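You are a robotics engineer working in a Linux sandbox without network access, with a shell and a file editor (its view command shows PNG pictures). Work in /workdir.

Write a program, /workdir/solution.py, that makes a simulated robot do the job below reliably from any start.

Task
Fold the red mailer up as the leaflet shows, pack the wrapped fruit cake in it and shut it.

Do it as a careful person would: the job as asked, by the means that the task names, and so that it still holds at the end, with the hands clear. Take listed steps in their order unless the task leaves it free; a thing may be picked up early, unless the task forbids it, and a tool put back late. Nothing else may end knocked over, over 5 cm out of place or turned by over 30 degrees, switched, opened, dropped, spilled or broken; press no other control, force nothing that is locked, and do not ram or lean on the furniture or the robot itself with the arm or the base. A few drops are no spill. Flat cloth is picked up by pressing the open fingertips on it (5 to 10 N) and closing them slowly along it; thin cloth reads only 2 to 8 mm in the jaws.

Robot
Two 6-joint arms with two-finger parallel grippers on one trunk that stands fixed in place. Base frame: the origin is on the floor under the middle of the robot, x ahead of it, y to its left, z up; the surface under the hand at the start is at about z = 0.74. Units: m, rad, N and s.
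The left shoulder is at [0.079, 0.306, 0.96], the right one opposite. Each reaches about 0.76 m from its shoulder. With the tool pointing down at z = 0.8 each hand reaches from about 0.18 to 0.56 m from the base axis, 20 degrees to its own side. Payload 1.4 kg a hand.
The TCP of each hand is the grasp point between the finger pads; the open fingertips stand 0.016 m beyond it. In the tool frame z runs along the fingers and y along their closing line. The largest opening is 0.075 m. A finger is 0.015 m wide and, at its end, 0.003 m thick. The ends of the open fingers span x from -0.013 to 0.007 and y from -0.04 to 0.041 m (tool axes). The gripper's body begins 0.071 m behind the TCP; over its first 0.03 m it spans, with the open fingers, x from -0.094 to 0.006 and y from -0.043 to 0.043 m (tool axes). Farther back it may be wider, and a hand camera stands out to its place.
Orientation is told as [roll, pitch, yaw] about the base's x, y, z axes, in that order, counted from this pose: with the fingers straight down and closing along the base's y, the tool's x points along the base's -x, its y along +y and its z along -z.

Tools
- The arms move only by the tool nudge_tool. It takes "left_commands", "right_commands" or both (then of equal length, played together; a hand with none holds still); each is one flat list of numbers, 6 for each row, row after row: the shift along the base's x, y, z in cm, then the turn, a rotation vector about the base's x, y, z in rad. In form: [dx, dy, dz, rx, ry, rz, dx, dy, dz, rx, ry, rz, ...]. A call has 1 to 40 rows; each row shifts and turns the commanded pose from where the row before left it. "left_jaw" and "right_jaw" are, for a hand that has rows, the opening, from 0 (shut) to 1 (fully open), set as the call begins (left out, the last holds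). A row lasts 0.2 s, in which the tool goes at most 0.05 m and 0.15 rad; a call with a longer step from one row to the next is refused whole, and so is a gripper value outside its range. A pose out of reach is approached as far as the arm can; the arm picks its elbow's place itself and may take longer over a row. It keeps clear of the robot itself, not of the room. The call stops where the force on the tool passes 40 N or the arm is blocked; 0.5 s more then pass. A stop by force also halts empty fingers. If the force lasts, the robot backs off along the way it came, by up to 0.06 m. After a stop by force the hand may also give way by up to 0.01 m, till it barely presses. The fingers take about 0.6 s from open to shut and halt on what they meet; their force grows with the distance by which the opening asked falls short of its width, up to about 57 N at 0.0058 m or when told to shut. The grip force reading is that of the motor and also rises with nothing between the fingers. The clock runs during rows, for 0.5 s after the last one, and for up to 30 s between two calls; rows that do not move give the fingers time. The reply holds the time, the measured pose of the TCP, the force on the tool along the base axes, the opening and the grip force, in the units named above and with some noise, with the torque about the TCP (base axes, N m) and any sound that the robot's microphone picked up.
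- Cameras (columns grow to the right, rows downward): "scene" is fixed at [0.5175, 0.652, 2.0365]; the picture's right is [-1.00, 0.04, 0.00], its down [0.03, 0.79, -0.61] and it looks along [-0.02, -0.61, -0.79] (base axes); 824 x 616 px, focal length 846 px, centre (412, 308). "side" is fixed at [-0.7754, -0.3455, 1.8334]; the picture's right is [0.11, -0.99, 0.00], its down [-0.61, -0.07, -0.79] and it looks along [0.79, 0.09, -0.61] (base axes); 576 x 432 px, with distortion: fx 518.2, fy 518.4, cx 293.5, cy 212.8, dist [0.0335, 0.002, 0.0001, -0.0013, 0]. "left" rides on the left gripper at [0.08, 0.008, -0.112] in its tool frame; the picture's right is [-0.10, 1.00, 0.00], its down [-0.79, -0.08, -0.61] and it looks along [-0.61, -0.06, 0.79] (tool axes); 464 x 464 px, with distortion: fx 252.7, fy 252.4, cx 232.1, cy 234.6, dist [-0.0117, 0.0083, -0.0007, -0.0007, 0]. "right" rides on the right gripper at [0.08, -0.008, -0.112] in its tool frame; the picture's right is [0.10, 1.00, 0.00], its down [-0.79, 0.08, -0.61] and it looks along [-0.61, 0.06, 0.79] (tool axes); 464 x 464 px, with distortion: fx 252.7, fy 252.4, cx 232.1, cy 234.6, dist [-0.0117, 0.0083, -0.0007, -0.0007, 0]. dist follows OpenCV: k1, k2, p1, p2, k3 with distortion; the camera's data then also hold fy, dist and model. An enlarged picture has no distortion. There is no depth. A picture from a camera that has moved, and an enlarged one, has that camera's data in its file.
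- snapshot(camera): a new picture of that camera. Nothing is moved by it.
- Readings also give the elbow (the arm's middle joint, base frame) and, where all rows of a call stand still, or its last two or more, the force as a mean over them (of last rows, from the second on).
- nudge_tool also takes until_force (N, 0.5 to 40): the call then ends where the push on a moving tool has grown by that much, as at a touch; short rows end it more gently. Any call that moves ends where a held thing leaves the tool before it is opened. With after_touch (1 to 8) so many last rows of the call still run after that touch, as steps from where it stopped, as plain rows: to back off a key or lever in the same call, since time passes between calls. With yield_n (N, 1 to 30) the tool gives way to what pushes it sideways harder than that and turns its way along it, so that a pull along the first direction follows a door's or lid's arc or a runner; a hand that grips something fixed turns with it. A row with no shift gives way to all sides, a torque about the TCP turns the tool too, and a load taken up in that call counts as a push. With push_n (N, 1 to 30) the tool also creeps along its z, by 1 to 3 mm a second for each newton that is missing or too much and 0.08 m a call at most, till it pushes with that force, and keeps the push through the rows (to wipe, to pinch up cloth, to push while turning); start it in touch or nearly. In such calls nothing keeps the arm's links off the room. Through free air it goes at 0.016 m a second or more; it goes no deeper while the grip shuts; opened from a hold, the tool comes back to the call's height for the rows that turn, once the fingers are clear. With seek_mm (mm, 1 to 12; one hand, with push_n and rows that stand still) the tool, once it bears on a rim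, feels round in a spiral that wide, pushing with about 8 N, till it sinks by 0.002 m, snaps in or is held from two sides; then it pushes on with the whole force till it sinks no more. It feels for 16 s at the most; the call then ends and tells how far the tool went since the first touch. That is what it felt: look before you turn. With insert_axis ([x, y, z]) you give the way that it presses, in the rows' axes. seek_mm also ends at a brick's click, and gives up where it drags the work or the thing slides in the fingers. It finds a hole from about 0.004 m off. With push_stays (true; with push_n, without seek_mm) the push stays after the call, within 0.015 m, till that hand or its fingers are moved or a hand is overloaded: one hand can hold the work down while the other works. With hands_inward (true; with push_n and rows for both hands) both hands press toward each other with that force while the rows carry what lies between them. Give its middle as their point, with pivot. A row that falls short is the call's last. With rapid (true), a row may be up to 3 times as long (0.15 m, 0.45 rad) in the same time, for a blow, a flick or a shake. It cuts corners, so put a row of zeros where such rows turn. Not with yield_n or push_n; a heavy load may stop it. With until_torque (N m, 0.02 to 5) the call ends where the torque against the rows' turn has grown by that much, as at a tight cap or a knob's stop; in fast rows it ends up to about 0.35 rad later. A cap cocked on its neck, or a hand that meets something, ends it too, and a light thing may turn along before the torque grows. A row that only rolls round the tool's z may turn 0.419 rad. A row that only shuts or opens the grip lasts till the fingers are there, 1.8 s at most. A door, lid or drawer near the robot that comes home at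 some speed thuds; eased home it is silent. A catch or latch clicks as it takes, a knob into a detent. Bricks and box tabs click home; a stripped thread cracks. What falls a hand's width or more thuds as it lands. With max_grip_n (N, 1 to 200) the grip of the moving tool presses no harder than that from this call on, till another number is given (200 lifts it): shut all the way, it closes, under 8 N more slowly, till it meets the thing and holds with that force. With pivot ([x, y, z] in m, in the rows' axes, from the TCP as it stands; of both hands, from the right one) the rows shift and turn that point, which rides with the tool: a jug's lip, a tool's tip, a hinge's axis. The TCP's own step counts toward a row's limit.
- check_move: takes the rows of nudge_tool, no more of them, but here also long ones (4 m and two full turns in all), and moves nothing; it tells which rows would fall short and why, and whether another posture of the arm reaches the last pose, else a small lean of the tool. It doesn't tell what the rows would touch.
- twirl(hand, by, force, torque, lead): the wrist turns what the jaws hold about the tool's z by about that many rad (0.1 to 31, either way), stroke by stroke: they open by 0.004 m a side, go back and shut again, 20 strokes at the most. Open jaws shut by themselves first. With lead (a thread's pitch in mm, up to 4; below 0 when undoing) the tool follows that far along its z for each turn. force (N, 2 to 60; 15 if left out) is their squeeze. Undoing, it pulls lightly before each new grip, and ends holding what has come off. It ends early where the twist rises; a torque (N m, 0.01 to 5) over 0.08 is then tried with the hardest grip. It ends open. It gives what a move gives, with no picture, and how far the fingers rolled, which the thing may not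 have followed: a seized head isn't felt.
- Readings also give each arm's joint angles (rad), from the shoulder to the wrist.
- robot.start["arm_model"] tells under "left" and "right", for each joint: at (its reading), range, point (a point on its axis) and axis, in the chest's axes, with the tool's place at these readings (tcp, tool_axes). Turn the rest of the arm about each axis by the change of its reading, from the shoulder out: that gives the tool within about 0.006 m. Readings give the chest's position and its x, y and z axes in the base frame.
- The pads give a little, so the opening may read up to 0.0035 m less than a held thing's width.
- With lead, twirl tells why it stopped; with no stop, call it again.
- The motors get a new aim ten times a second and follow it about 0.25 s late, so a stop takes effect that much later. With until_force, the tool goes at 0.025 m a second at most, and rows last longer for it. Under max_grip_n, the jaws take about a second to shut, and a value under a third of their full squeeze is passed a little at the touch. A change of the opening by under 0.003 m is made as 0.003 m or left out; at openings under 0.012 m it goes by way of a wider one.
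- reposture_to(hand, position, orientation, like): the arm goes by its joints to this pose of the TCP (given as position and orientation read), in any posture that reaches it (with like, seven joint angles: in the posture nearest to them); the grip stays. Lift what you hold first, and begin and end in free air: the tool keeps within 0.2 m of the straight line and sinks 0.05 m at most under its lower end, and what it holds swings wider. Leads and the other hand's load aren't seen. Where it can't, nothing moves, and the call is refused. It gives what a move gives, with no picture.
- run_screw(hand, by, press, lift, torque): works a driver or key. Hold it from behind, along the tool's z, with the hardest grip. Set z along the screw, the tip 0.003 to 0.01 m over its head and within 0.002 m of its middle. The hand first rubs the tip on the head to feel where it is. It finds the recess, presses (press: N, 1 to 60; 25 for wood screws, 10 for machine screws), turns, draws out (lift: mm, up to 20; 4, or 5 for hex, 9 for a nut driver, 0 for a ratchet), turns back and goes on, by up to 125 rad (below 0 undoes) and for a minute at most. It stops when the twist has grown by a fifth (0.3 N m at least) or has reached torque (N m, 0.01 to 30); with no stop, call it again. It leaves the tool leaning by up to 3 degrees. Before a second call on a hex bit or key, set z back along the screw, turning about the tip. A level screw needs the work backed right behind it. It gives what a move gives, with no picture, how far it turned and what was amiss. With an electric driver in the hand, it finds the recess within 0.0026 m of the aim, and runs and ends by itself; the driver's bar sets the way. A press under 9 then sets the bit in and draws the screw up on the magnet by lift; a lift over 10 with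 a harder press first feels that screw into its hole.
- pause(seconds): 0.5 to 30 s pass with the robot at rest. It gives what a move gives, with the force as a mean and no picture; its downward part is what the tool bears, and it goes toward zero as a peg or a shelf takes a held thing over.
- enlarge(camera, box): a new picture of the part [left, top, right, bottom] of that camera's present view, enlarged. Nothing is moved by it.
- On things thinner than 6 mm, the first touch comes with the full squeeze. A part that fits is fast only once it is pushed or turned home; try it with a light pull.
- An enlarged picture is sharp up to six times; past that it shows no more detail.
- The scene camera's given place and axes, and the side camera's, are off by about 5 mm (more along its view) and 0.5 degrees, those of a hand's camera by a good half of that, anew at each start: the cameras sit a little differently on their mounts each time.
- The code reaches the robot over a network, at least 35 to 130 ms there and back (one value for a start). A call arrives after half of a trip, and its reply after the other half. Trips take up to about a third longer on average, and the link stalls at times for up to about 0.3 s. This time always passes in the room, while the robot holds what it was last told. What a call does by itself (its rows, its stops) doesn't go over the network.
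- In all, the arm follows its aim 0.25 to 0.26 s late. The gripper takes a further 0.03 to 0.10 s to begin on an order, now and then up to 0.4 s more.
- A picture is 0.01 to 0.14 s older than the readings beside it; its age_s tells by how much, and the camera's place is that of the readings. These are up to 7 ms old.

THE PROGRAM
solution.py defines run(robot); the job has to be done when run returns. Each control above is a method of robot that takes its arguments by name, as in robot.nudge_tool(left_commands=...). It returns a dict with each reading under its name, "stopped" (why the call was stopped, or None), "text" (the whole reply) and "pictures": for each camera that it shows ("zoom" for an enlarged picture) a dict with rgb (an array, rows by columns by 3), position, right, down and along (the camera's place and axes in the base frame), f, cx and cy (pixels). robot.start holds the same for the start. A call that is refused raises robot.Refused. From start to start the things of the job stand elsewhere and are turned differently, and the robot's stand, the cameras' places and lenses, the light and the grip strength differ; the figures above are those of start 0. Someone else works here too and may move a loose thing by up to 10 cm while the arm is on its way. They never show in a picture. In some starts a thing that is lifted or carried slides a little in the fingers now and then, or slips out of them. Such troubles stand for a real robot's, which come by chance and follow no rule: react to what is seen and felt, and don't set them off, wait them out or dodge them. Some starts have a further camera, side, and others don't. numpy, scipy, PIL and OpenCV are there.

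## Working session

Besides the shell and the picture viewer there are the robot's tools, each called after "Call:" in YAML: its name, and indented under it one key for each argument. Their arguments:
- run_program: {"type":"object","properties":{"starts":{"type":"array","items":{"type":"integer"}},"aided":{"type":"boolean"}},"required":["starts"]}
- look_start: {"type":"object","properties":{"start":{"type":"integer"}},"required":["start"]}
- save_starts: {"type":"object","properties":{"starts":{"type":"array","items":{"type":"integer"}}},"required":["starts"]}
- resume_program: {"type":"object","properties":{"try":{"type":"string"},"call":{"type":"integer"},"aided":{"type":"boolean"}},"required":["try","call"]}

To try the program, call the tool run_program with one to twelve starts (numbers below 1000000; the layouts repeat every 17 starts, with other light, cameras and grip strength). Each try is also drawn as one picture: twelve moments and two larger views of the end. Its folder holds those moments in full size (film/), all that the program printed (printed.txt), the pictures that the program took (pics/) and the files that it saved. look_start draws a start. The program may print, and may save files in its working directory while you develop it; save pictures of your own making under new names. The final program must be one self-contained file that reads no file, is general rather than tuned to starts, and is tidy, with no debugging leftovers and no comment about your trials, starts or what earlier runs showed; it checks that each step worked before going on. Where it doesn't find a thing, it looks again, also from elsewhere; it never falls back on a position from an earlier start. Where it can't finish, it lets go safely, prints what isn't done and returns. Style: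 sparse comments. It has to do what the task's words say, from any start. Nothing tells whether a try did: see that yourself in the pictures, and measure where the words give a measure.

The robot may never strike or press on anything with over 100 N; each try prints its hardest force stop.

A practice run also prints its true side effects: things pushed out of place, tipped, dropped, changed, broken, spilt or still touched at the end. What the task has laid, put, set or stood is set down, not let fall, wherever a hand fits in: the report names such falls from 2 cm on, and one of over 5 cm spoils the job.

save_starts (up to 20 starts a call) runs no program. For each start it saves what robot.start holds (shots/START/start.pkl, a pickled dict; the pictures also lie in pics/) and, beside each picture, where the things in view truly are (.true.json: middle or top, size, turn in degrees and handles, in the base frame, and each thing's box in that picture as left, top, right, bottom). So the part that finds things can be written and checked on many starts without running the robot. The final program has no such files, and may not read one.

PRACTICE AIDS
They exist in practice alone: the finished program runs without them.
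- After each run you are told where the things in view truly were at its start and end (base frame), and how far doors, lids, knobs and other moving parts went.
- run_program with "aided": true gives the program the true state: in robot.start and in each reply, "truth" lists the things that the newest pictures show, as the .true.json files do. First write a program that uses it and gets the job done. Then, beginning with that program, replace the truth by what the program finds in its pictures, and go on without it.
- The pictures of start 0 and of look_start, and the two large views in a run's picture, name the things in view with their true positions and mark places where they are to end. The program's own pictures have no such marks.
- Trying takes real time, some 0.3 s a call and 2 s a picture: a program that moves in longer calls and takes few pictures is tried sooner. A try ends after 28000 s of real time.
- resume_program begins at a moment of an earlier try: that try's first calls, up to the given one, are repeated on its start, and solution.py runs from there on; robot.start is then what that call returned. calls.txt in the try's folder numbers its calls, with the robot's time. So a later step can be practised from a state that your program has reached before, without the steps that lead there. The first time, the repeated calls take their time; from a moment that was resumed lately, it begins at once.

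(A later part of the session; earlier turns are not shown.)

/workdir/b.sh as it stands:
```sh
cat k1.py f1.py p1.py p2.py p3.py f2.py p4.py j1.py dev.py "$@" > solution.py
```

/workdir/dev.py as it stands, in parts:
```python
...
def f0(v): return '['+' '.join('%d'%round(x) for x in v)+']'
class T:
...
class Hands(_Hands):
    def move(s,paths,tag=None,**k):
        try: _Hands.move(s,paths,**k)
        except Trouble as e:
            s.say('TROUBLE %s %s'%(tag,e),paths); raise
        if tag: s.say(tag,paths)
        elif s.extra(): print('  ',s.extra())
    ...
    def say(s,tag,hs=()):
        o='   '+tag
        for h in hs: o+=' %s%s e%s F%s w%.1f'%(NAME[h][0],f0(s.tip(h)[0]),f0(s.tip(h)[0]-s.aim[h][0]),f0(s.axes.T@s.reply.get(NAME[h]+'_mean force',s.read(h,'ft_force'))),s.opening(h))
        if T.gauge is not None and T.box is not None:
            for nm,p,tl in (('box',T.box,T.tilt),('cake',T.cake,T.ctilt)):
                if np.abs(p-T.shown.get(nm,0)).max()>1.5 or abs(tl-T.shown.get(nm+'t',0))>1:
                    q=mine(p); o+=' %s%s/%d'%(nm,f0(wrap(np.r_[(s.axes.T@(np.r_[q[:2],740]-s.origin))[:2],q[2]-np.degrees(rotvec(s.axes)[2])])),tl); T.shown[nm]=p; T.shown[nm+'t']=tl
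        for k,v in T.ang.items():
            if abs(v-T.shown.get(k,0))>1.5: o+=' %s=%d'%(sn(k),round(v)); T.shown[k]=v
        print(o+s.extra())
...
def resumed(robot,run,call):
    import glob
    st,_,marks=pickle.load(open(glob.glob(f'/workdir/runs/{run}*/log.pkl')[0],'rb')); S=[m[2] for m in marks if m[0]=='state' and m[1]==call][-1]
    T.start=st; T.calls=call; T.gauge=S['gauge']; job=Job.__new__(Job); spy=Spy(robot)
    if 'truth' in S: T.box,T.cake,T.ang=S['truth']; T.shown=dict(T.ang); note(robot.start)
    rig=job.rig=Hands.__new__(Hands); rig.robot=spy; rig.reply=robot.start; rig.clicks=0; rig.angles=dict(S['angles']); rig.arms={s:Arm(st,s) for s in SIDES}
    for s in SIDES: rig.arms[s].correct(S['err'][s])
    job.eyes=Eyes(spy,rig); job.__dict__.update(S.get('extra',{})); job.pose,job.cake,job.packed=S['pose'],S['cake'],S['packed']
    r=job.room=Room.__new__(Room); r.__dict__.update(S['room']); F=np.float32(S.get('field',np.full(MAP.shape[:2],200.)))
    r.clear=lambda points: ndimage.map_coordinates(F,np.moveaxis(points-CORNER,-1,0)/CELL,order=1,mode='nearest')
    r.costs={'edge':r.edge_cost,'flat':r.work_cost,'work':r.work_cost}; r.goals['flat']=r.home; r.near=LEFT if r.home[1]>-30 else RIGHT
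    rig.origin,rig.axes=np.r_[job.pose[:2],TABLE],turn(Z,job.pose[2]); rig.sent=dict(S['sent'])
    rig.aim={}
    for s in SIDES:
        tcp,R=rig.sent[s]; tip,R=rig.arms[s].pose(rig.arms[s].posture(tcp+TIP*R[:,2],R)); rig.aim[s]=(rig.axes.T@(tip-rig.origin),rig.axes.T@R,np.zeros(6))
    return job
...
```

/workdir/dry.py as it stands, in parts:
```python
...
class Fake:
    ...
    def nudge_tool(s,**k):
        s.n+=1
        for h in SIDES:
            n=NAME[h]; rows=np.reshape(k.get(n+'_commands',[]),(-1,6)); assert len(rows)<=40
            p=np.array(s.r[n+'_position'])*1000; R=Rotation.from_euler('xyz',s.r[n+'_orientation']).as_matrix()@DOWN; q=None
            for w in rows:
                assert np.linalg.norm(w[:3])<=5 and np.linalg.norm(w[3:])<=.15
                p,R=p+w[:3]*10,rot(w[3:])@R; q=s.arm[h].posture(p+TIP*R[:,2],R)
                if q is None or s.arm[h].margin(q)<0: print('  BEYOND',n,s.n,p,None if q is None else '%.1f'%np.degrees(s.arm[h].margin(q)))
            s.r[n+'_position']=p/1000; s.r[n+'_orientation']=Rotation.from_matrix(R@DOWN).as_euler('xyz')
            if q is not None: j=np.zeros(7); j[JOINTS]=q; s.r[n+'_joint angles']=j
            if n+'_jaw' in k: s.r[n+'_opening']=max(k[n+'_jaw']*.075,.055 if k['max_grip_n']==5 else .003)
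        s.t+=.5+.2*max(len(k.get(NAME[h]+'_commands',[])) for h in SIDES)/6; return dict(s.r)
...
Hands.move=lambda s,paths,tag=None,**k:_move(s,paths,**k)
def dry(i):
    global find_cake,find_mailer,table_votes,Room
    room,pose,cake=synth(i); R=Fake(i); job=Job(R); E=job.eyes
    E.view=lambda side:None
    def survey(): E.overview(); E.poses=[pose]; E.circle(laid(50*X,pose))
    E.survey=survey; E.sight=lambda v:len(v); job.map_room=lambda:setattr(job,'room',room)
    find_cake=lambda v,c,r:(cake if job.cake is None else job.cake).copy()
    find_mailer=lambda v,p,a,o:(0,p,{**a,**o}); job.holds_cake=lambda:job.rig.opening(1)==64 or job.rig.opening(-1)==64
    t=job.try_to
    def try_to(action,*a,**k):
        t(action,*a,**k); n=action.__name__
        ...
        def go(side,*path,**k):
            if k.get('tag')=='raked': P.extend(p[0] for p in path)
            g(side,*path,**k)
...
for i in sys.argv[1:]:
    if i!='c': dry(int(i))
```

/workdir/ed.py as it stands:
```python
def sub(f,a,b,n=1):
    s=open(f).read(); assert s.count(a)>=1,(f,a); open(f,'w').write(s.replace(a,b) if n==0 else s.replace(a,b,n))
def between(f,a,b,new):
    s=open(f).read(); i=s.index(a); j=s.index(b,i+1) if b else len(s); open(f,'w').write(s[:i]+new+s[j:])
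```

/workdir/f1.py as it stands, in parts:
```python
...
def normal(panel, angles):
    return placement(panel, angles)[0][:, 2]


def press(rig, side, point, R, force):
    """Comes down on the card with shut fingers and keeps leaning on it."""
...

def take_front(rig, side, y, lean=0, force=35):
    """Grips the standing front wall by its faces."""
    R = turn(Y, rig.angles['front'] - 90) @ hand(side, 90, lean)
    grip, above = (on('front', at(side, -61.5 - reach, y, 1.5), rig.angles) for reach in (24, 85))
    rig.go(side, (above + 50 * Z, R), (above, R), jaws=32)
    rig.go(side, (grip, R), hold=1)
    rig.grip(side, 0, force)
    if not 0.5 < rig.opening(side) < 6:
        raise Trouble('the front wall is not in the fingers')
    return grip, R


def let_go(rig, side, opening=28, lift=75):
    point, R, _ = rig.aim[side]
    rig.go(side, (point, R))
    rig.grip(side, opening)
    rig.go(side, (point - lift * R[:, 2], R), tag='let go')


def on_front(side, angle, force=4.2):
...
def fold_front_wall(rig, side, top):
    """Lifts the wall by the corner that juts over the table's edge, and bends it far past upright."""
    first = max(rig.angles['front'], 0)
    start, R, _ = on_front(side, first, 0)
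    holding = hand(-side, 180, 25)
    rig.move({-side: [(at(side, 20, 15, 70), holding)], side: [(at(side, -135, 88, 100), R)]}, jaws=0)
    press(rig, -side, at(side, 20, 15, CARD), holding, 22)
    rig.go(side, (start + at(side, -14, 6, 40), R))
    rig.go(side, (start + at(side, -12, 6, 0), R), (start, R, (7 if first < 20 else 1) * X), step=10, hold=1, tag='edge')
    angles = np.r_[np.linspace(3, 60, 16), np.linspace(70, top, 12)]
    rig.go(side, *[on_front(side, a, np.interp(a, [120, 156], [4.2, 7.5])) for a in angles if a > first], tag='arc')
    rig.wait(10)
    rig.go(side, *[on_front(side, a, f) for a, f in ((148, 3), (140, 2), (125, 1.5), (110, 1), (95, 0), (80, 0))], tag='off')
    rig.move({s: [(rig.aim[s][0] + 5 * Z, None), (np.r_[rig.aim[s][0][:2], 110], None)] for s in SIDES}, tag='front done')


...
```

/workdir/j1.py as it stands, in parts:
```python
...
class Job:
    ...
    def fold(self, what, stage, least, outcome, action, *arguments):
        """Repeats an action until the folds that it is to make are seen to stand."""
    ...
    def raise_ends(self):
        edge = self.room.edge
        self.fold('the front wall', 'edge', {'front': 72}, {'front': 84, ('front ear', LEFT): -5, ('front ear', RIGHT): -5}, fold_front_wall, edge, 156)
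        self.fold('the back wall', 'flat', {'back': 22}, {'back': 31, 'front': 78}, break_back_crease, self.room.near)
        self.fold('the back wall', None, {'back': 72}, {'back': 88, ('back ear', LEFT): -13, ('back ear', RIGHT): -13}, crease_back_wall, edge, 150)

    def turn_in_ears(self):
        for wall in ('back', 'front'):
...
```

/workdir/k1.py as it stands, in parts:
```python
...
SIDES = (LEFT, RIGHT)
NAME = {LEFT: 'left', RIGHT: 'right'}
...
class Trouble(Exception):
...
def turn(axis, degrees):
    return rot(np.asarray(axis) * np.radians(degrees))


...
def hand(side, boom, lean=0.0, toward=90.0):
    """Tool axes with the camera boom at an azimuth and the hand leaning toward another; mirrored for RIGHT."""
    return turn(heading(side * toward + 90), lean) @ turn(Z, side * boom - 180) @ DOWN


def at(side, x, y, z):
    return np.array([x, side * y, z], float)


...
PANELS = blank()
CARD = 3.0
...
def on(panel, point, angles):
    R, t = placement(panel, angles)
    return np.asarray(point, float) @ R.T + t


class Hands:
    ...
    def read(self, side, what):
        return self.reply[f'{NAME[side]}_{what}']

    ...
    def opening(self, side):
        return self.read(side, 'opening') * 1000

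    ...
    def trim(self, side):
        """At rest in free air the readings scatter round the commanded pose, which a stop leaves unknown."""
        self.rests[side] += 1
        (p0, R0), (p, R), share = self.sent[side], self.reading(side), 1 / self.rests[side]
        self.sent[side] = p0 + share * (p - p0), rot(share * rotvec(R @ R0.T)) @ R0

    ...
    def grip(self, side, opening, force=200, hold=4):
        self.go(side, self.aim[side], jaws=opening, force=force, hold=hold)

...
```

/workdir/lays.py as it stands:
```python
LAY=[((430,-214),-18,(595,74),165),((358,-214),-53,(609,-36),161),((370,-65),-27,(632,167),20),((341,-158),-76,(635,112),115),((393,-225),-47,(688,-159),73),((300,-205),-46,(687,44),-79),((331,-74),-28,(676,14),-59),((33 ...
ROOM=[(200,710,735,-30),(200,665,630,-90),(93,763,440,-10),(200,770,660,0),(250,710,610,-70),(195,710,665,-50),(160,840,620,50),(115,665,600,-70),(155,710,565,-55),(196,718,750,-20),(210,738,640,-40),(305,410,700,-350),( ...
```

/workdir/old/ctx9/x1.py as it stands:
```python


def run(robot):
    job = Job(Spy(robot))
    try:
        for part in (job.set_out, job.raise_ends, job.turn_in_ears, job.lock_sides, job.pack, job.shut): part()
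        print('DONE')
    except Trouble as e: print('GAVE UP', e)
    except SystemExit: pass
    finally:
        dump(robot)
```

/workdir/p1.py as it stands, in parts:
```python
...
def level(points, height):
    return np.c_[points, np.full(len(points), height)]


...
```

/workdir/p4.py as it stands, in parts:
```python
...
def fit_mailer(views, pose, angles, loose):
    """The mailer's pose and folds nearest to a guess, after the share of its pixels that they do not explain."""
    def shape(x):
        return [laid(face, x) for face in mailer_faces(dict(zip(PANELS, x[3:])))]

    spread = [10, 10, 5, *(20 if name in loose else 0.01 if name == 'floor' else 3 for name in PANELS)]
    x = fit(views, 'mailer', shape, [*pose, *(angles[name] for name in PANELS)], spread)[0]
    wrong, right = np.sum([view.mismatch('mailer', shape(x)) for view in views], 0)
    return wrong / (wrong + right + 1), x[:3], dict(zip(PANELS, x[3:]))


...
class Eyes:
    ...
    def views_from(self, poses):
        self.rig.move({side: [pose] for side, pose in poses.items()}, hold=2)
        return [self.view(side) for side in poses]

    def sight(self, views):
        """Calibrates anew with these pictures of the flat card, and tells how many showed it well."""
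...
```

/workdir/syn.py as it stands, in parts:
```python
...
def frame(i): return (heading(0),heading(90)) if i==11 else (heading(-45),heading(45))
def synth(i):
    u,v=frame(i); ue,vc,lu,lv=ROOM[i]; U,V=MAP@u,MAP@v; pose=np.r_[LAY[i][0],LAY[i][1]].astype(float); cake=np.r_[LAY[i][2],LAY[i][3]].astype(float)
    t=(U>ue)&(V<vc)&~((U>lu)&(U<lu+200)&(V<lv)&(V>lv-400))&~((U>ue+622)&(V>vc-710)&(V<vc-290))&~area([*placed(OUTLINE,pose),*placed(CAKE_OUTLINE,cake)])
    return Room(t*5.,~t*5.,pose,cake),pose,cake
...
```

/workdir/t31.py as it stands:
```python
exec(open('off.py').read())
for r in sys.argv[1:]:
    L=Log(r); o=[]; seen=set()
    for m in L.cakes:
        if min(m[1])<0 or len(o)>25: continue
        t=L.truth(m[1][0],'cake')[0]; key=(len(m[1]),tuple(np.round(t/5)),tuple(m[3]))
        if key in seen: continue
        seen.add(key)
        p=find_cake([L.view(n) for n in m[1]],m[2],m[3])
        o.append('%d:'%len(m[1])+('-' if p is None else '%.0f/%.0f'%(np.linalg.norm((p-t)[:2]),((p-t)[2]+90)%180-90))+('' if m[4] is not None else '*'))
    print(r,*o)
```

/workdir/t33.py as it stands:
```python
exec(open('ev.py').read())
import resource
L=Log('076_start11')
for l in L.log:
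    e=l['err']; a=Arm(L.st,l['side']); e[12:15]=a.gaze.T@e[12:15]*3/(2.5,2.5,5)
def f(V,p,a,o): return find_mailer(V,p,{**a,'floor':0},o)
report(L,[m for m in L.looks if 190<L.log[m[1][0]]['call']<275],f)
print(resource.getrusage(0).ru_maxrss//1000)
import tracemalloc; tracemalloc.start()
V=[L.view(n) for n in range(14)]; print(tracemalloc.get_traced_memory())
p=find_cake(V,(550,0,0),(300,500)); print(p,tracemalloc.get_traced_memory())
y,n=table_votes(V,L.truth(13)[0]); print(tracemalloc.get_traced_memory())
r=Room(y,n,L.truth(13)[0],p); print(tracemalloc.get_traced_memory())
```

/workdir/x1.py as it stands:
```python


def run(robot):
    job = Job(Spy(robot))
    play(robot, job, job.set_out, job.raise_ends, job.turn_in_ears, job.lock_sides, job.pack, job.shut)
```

```bash
cd /workdir && cat > e2.py <<'E'
exec(open('ed.py').read())
sub('p4.py',"""        self.rig.move({side: [pose] for side, pose in poses.items()}, hold=2)
        return""","""        self.rig.move({side: [pose] for side, pose in poses.items()}, hold=2)
        for side in poses:
            self.rig.trim(side)
        return""")
sub('p4.py',"""    return wrong / (wrong + right + 1), x[:3], dict(zip(PANELS, x[3:]))
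""","""    found = dict(zip(PANELS, x[3:]))
    return wrong / (wrong + right + 1), x[:3], {**found, 'back': max(found['back'], found['floor'])}
""")
between('f1.py',"def take_front","def let_go",'''def take_front(rig, side, y, lean=0, force=35):
    """Grips the standing front wall by its faces; a mailer that has rocked onto its lid is set level."""
    def grasp(floor, reach):
        angles = {**rig.angles, 'floor': floor}
        return on('front', at(side, -61.5 - reach, y, 1.5), angles), turn(Y, floor + angles['front'] - 90) @ hand(side, 90, lean)

    rocked = rig.angles['floor']
    above, R = grasp(rocked, 85)
    rig.go(side, (above + 50 * Z, R), (above, R), jaws=32)
    rig.go(side, grasp(rocked, 24), hold=1)
    rig.grip(side, 0, force)
    if not 0.5 < rig.opening(side) < 6:
        raise Trouble('the front wall is not in the fingers')
    if rocked > 4:
        rig.go(side, grasp(rocked / 2, 24), grasp(0, 24), step=15)
    return grasp(0, 24)


''')
sub('f1.py',"""    press(rig, -side, at(side, 20, 15, CARD), holding, 22)
    rig.go(side, (start + at(side, -14, 6, 40), R))
    rig.go(side, (start + at(side, -12, 6, 0), R), (start, R, (7 if first < 20 else 1) * X), step=10, hold=1, tag='edge')
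""","""    press(rig, -side, at(side, 20, 15, CARD), holding, 20)
    rig.go(side, (start + at(side, -14, 6, 40), R))
    rig.go(side, (start + at(side, -12, 6, 0), R), (start, R, (7 if first < 20 else 1) * X), step=10, hold=1, tag='edge')
""")
sub('j1.py',"""crease_back_wall, edge, 150)
""","""crease_back_wall, edge, 150)
        self.fold('the front wall', None, {'front': 62}, {'front': 84}, fold_front_wall, edge, 156)
""")
sub('dev.py',"""        if T.gauge is not None and T.box is not None:
            for nm""","""        for h in SIDES:
            F=s.axes.T@s.read(h,'ft_force')
            if h not in hs and np.linalg.norm(F)>27: o+=' (%s F%s)'%(NAME[h][0],f0(F))
        if T.gauge is not None and T.box is not None:
            for nm""")
sub('dev.py',"rig.sent=dict(S['sent'])","rig.sent=dict(S['sent']); rig.rests=dict.fromkeys(SIDES,20)")
sub('dry.py',"room,pose,cake=synth(i);","""J=np.random.default_rng(SEED).normal(size=8)*(SEED>0); L0=LAY[i]; LAY[i]=(tuple(L0[0]+J[:2]*8),L0[1]+J[2]*2,tuple(L0[2]+J[3:5]*(50 if SEED>=100 else 8)),L0[3]+J[5]*(20 if SEED>=100 else 3)); R0=ROOM[i]; ROOM[i]=(R0[0]+J[:2]@frame(i)[0][:2]*8+J[6]*4,R0[1],R0[2]+J[7]*15,R0[3]); room,pose,cake=synth(i); LAY[i]=L0; ROOM[i]=R0;""")
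sub('dry.py',"""    if i!='c': dry(int(i))""","""    if i[0]=='s': SEED=int(i[1:])
    elif i!='c': dry(int(i))""")
sub('dry.py',"def dry(i):","SEED=0\ndef dry(i):")
sub('dry.py',"room,pose,cake=synth(i); LAY","room,pose,cake=synth(i); LAY")
E
python3 e2.py; A=$(seq 0 16); (python3 dry.py s1 $A s2 $A > /tmp/d1.txt 2>&1 &  python3 dry.py s3 $A s4 $A > /tmp/d2.txt 2>&1; wait); cat /tmp/d1.txt /tmp/d2.txt | sed 's/\.//g; s/  */ /g' | cut -c1-230
```

```text
0: cake [664 190 170] box [377 -57 -26] box [395 -48 0] cake [664 190 170] DONE calls 416 t 976
1: cake [656 142 165] box [377 -57 -26] box [395 -48 0] cake [656 142 165] DONE calls 416 t 979
2: cake [656 270 -3] box [371 87 -28] box [392 60 0] cake [656 270 -3] DONE calls 416 t 977
3: cake [664 206 171] box [377 -57 -26] box [395 -48 0] cake [664 206 171] DONE calls 416 t 976
4: cake [624 56 11] cake [680 182 -11] box [ 377 -129 -26] box [413 -96 0] cake [680 182 -11] DONE calls 432 t 1011
5: raked [-34 46 30] cake [636 42 -58] cake [656 142 -15] box [371 -57 -28] box [392 -45 0] cake [656 142 -15] DONE calls 432 t 1007
6: cake [656 198 -10] box [371 -6 -28] box [392 0 0] cake [656 198 -10] DONE calls 416 t 974
7: cake [664 166 167] box [368 37 -33] box [374 60 -26] box [392 -24 0] cake [664 166 167] DONE calls 432 t 1008
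8: cake [656 198 -10] box [374 0 -26] box [392 0 0] cake [656 198 -10] DONE calls 416 t 975
9: cake [656 150 -14] box [371 -57 -28] box [392 -45 0] cake [656 150 -14] DONE calls 416 t 975
10: box [377 -72 -26] box [398 -60 0] cake [656 144 7] DONE calls 400 t 942
11: cake [656 198 170] box [404 0 0] cake [656 198 170] DONE calls 402 t 953
12: raked [-98 -4 18] cake [666 -28 -82] raked [50 53 30] cake [ 625 -35 -102] cake [ 664 -234 -174] box [371 51 -28] box [401 75 -2] cake [ 664 -234 -174] DONE calls 447 t 1038
13: cake [616 358 6] box [374 96 -26] box [392 9 0] cake [616 358 6] DONE calls 416 t 980
14: box [371 15 -28] box [416 60 -4] cake [656 230 -7] cake [656 230 -7] DONE calls 416 t 974
15: cake [664 262 176] box [371 90 -28] box [392 33 0] cake [664 262 176] DONE calls 416 t 978
16: cake [656 198 -10] box [371 78 -28] box [392 0 0] cake [656 198 -10] DONE calls 416 t 979
0: cake [664 190 170] box [377 -69 -26] box [395 -57 0] cake [664 190 170] DONE calls 416 t 976
1: cake [656 126 164] box [377 -69 -26] box [395 -57 0] cake [656 126 164] DONE calls 416 t 977
2: cake [664 254 -4] box [371 78 -28] box [389 51 -2] cake [664 254 -4] DONE calls 416 t 977
3: cake [664 206 171] box [377 -69 -26] box [395 -57 0] cake [664 206 171] DONE calls 416 t 976
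4: cake [598 54 3] cake [680 166 -12] box [ 377 -141 -26] box [ 416 -105 0] cake [680 166 -12] DONE calls 432 t 1011
5: raked [-30 43 30] cake [627 48 -56] cake [664 190 -10] box [377 -60 -26] box [395 -51 0] cake [664 190 -10] DONE calls 432 t 1007
6: cake [656 190 -10] box [371 -18 -28] box [392 -6 0] cake [656 190 -10] DONE calls 416 t 974
7: cake [664 166 167] box [362 3 -41] box [374 48 -26] box [392 -24 0] cake [664 166 167] DONE calls 432 t 1008
8: cake [656 198 -10] box [371 -9 -28] box [392 0 0] cake [656 198 -10] DONE calls 416 t 975
9: cake [664 198 -10] box [371 -69 -28] box [395 -54 0] cake [664 198 -10] DONE calls 416 t 976
10: box [377 -84 -26] box [398 -72 0] cake [672 214 -8] cake [672 214 -8] DONE calls 416 t 975
11: cake [656 198 170] box [404 0 0] cake [656 198 170] DONE calls 402 t 953
12: raked [-47 52 30] cake [633 22 -73] cake [ 565 -154 -17] cake [ 616 -290 1] box [371 39 -28] box [407 69 -2] cake [ 616 -290 1] DONE calls 447 t 1038
13: cake [664 278 -2] box [374 84 -26] box [392 6 0] cake [664 278 -2] DONE calls 416 t 979
14: box [371 3 -28] box [419 57 -4] cake [656 230 -7] cake [656 230 -7] DONE calls 416 t 975
15: cake [664 254 176] box [374 84 -26] box [392 33 0] cake [664 254 176] DONE calls 416 t 979
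16: cake [656 198 -10] box [371 66 -28] box [392 0 0] cake [656 198 -10] DONE calls 416 t 978
0: cake [664 190 170] box [377 -93 -26] box [401 -75 0] cake [664 190 170] DONE calls 416 t 976
1: cake [664 134 165] box [377 -93 -26] box [401 -75 0] cake [664 134 165] DONE calls 416 t 979
2: cake [664 262 -4] box [371 54 -28] box [395 57 0] cake [664 262 -4] DONE calls 416 t 977
3: cake [664 198 170] box [377 -93 -26] box [401 -75 0] cake [664 198 170] DONE calls 416 t 976
4: raked [-32 -44 30] cake [ 643 -150 52] cake [596 22 4] cake [688 158 -13] box [ 377 -159 -26] box [ 425 -114 0] cake [632 94 -20] cake [632 94 -20] DONE calls 464 t 1075
5: raked [-42 50 30] cake [641 33 -60] cake [664 190 -10] box [377 -84 -26] box [398 -69 0] cake [664 190 -10] DONE calls 432 t 1007
6: cake [656 182 -11] box [374 -36 -26] box [398 -21 2] cake [656 182 -11] DONE calls 416 t 974
7: cake [648 166 167] box [371 27 -28] box [392 -24 0] cake [648 166 167] DONE calls 416 t 979
8: cake [656 174 -12] box [371 -33 -28] box [392 -24 0] cake [656 174 -12] DONE calls 416 t 975
9: cake [664 198 -10] box [377 -84 -26] box [398 -69 0] cake [664 198 -10] DONE calls 416 t 975
10: box [ 377 -105 -26] box [401 -87 0] cake [661 133 5] DONE calls 400 t 942
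11: cake [656 198 170] box [410 0 0] cake [656 198 170] DONE calls 402 t 953
12: raked [-98 -4 18] cake [671 -39 -84] raked [49 53 30] cake [ 629 -43 -104] cake [ 589 66 -142] cake [ 664 286 -181] box [371 18 -28] box [419 57 6] cake [ 664 286 -181] DONE calls 464 t 1076
13: cake [664 262 -4] box [371 63 -28] box [392 15 0] cake [664 262 -4] DONE calls 416 t 978
14: box [371 -18 -28] box [434 51 4] cake [656 222 -7] cake [656 222 -7] DONE calls 416 t 976
15: cake [656 238 174] box [374 60 -26] box [392 33 0] cake [656 238 174] DONE calls 416 t 977
16: cake [656 198 -10] box [374 48 -26] box [392 0 0] cake [656 198 -10] DONE calls 416 t 979
0: cake [656 142 165] box [377 -57 -26] box [395 -48 0] cake [656 142 165] DONE calls 416 t 975
1: cake [656 142 165] box [377 -57 -26] box [395 -48 0] cake [656 142 165] DONE calls 416 t 979
2: cake [656 270 -3] box [371 87 -28] box [395 54 2] cake [656 270 -3] DONE calls 416 t 979
3: cake [656 142 165] box [377 -57 -26] box [395 -48 0] cake [656 142 165] DONE calls 416 t 975
4: raked [-33 -44 30] cake [ 653 -160 53] cake [594 35 5] cake [680 182 -11] box [ 377 -129 -26] box [413 -96 0] cake [680 182 -11] DONE calls 448 t 1042
5: raked [-42 50 30] cake [651 23 -59] cake [656 142 -15] box [371 -57 -28] box [392 -45 0] cake [656 142 -15] DONE calls 432 t 1007
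6: raked [-28 40 30] cake [645 -21 -39] cake [656 198 -10] box [371 -6 -28] box [392 3 0] cake [656 198 -10] DONE calls 432 t 1007
7: cake [664 166 167] box [367 36 -33] box [374 60 -26] box [392 -24 0] cake [664 166 167] DONE calls 432 t 1008
8: cake [656 198 -10] box [371 3 -28] box [392 0 0] cake [656 198 -10] DONE calls 416 t 975
9: cake [656 142 -15] box [371 -57 -28] box [392 -45 0] cake [656 142 -15] DONE calls 416 t 975
10: cake [664 214 -8] box [377 -72 -26] box [398 -60 0] cake [664 214 -8] DONE calls 416 t 975
11: cake [656 198 170] box [398 0 0] cake [656 198 170] DONE calls 402 t 953
12: raked [98 -4 18] cake [ 690 37 -109] raked [-98 -4 18] cake [663 1 -96] raked [35 46 30] cake [ 621 5 -116] cake [ 664 -234 -174] box [371 51 -28] box [401 75 -2] cake [ 664 -234 -174] DONE calls 463 t 1070
13: cake [664 286 -1] box [374 96 -26] box [392 18 0] cake [664 286 -1] DONE calls 416 t 980
14: box [371 15 -28] box [416 63 -4] cake [656 238 -6] cake [656 238 -6] DONE calls 416 t 975
15: cake [664 246 175] box [374 96 -26] box [392 33 0] cake [664 246 175] DONE calls 416 t 978
16: cake [656 198 -10] box [371 78 -28] box [392 0 0] cake [656 198 -10] DONE calls 416 t 979
```

```bash
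cd /workdir && grep -h memory runs/078_*/log.txt; python3 t33.py 2>&1 | tail -3; python3 t31.py 078_start7 078_start13 078_start11; sh b.sh x1.py
```

```text
memory 710
memory 710
memory 711
memory 720
memory 709
memory 445
[634.6 214.  -49.5] (109083700, 123761480)
(110319565, 166987963)
(111065812, 291134930)
078_start7 1:5/-0 2:3/-3 6:2/-1 6:4/1 1:4/2* 2:1/1 6:1/2 1:3/-0 2:1/1
078_start13 1:4/-1 6:2/-1 6:2/0 1:5/-0 6:5/-1 1:4/0* 2:5/3 6:4/-1 6:-* 6:-* 6:2/0
078_start11 1:6/-1 6:-* 6:3/0 1:2/1 6:1/0
```

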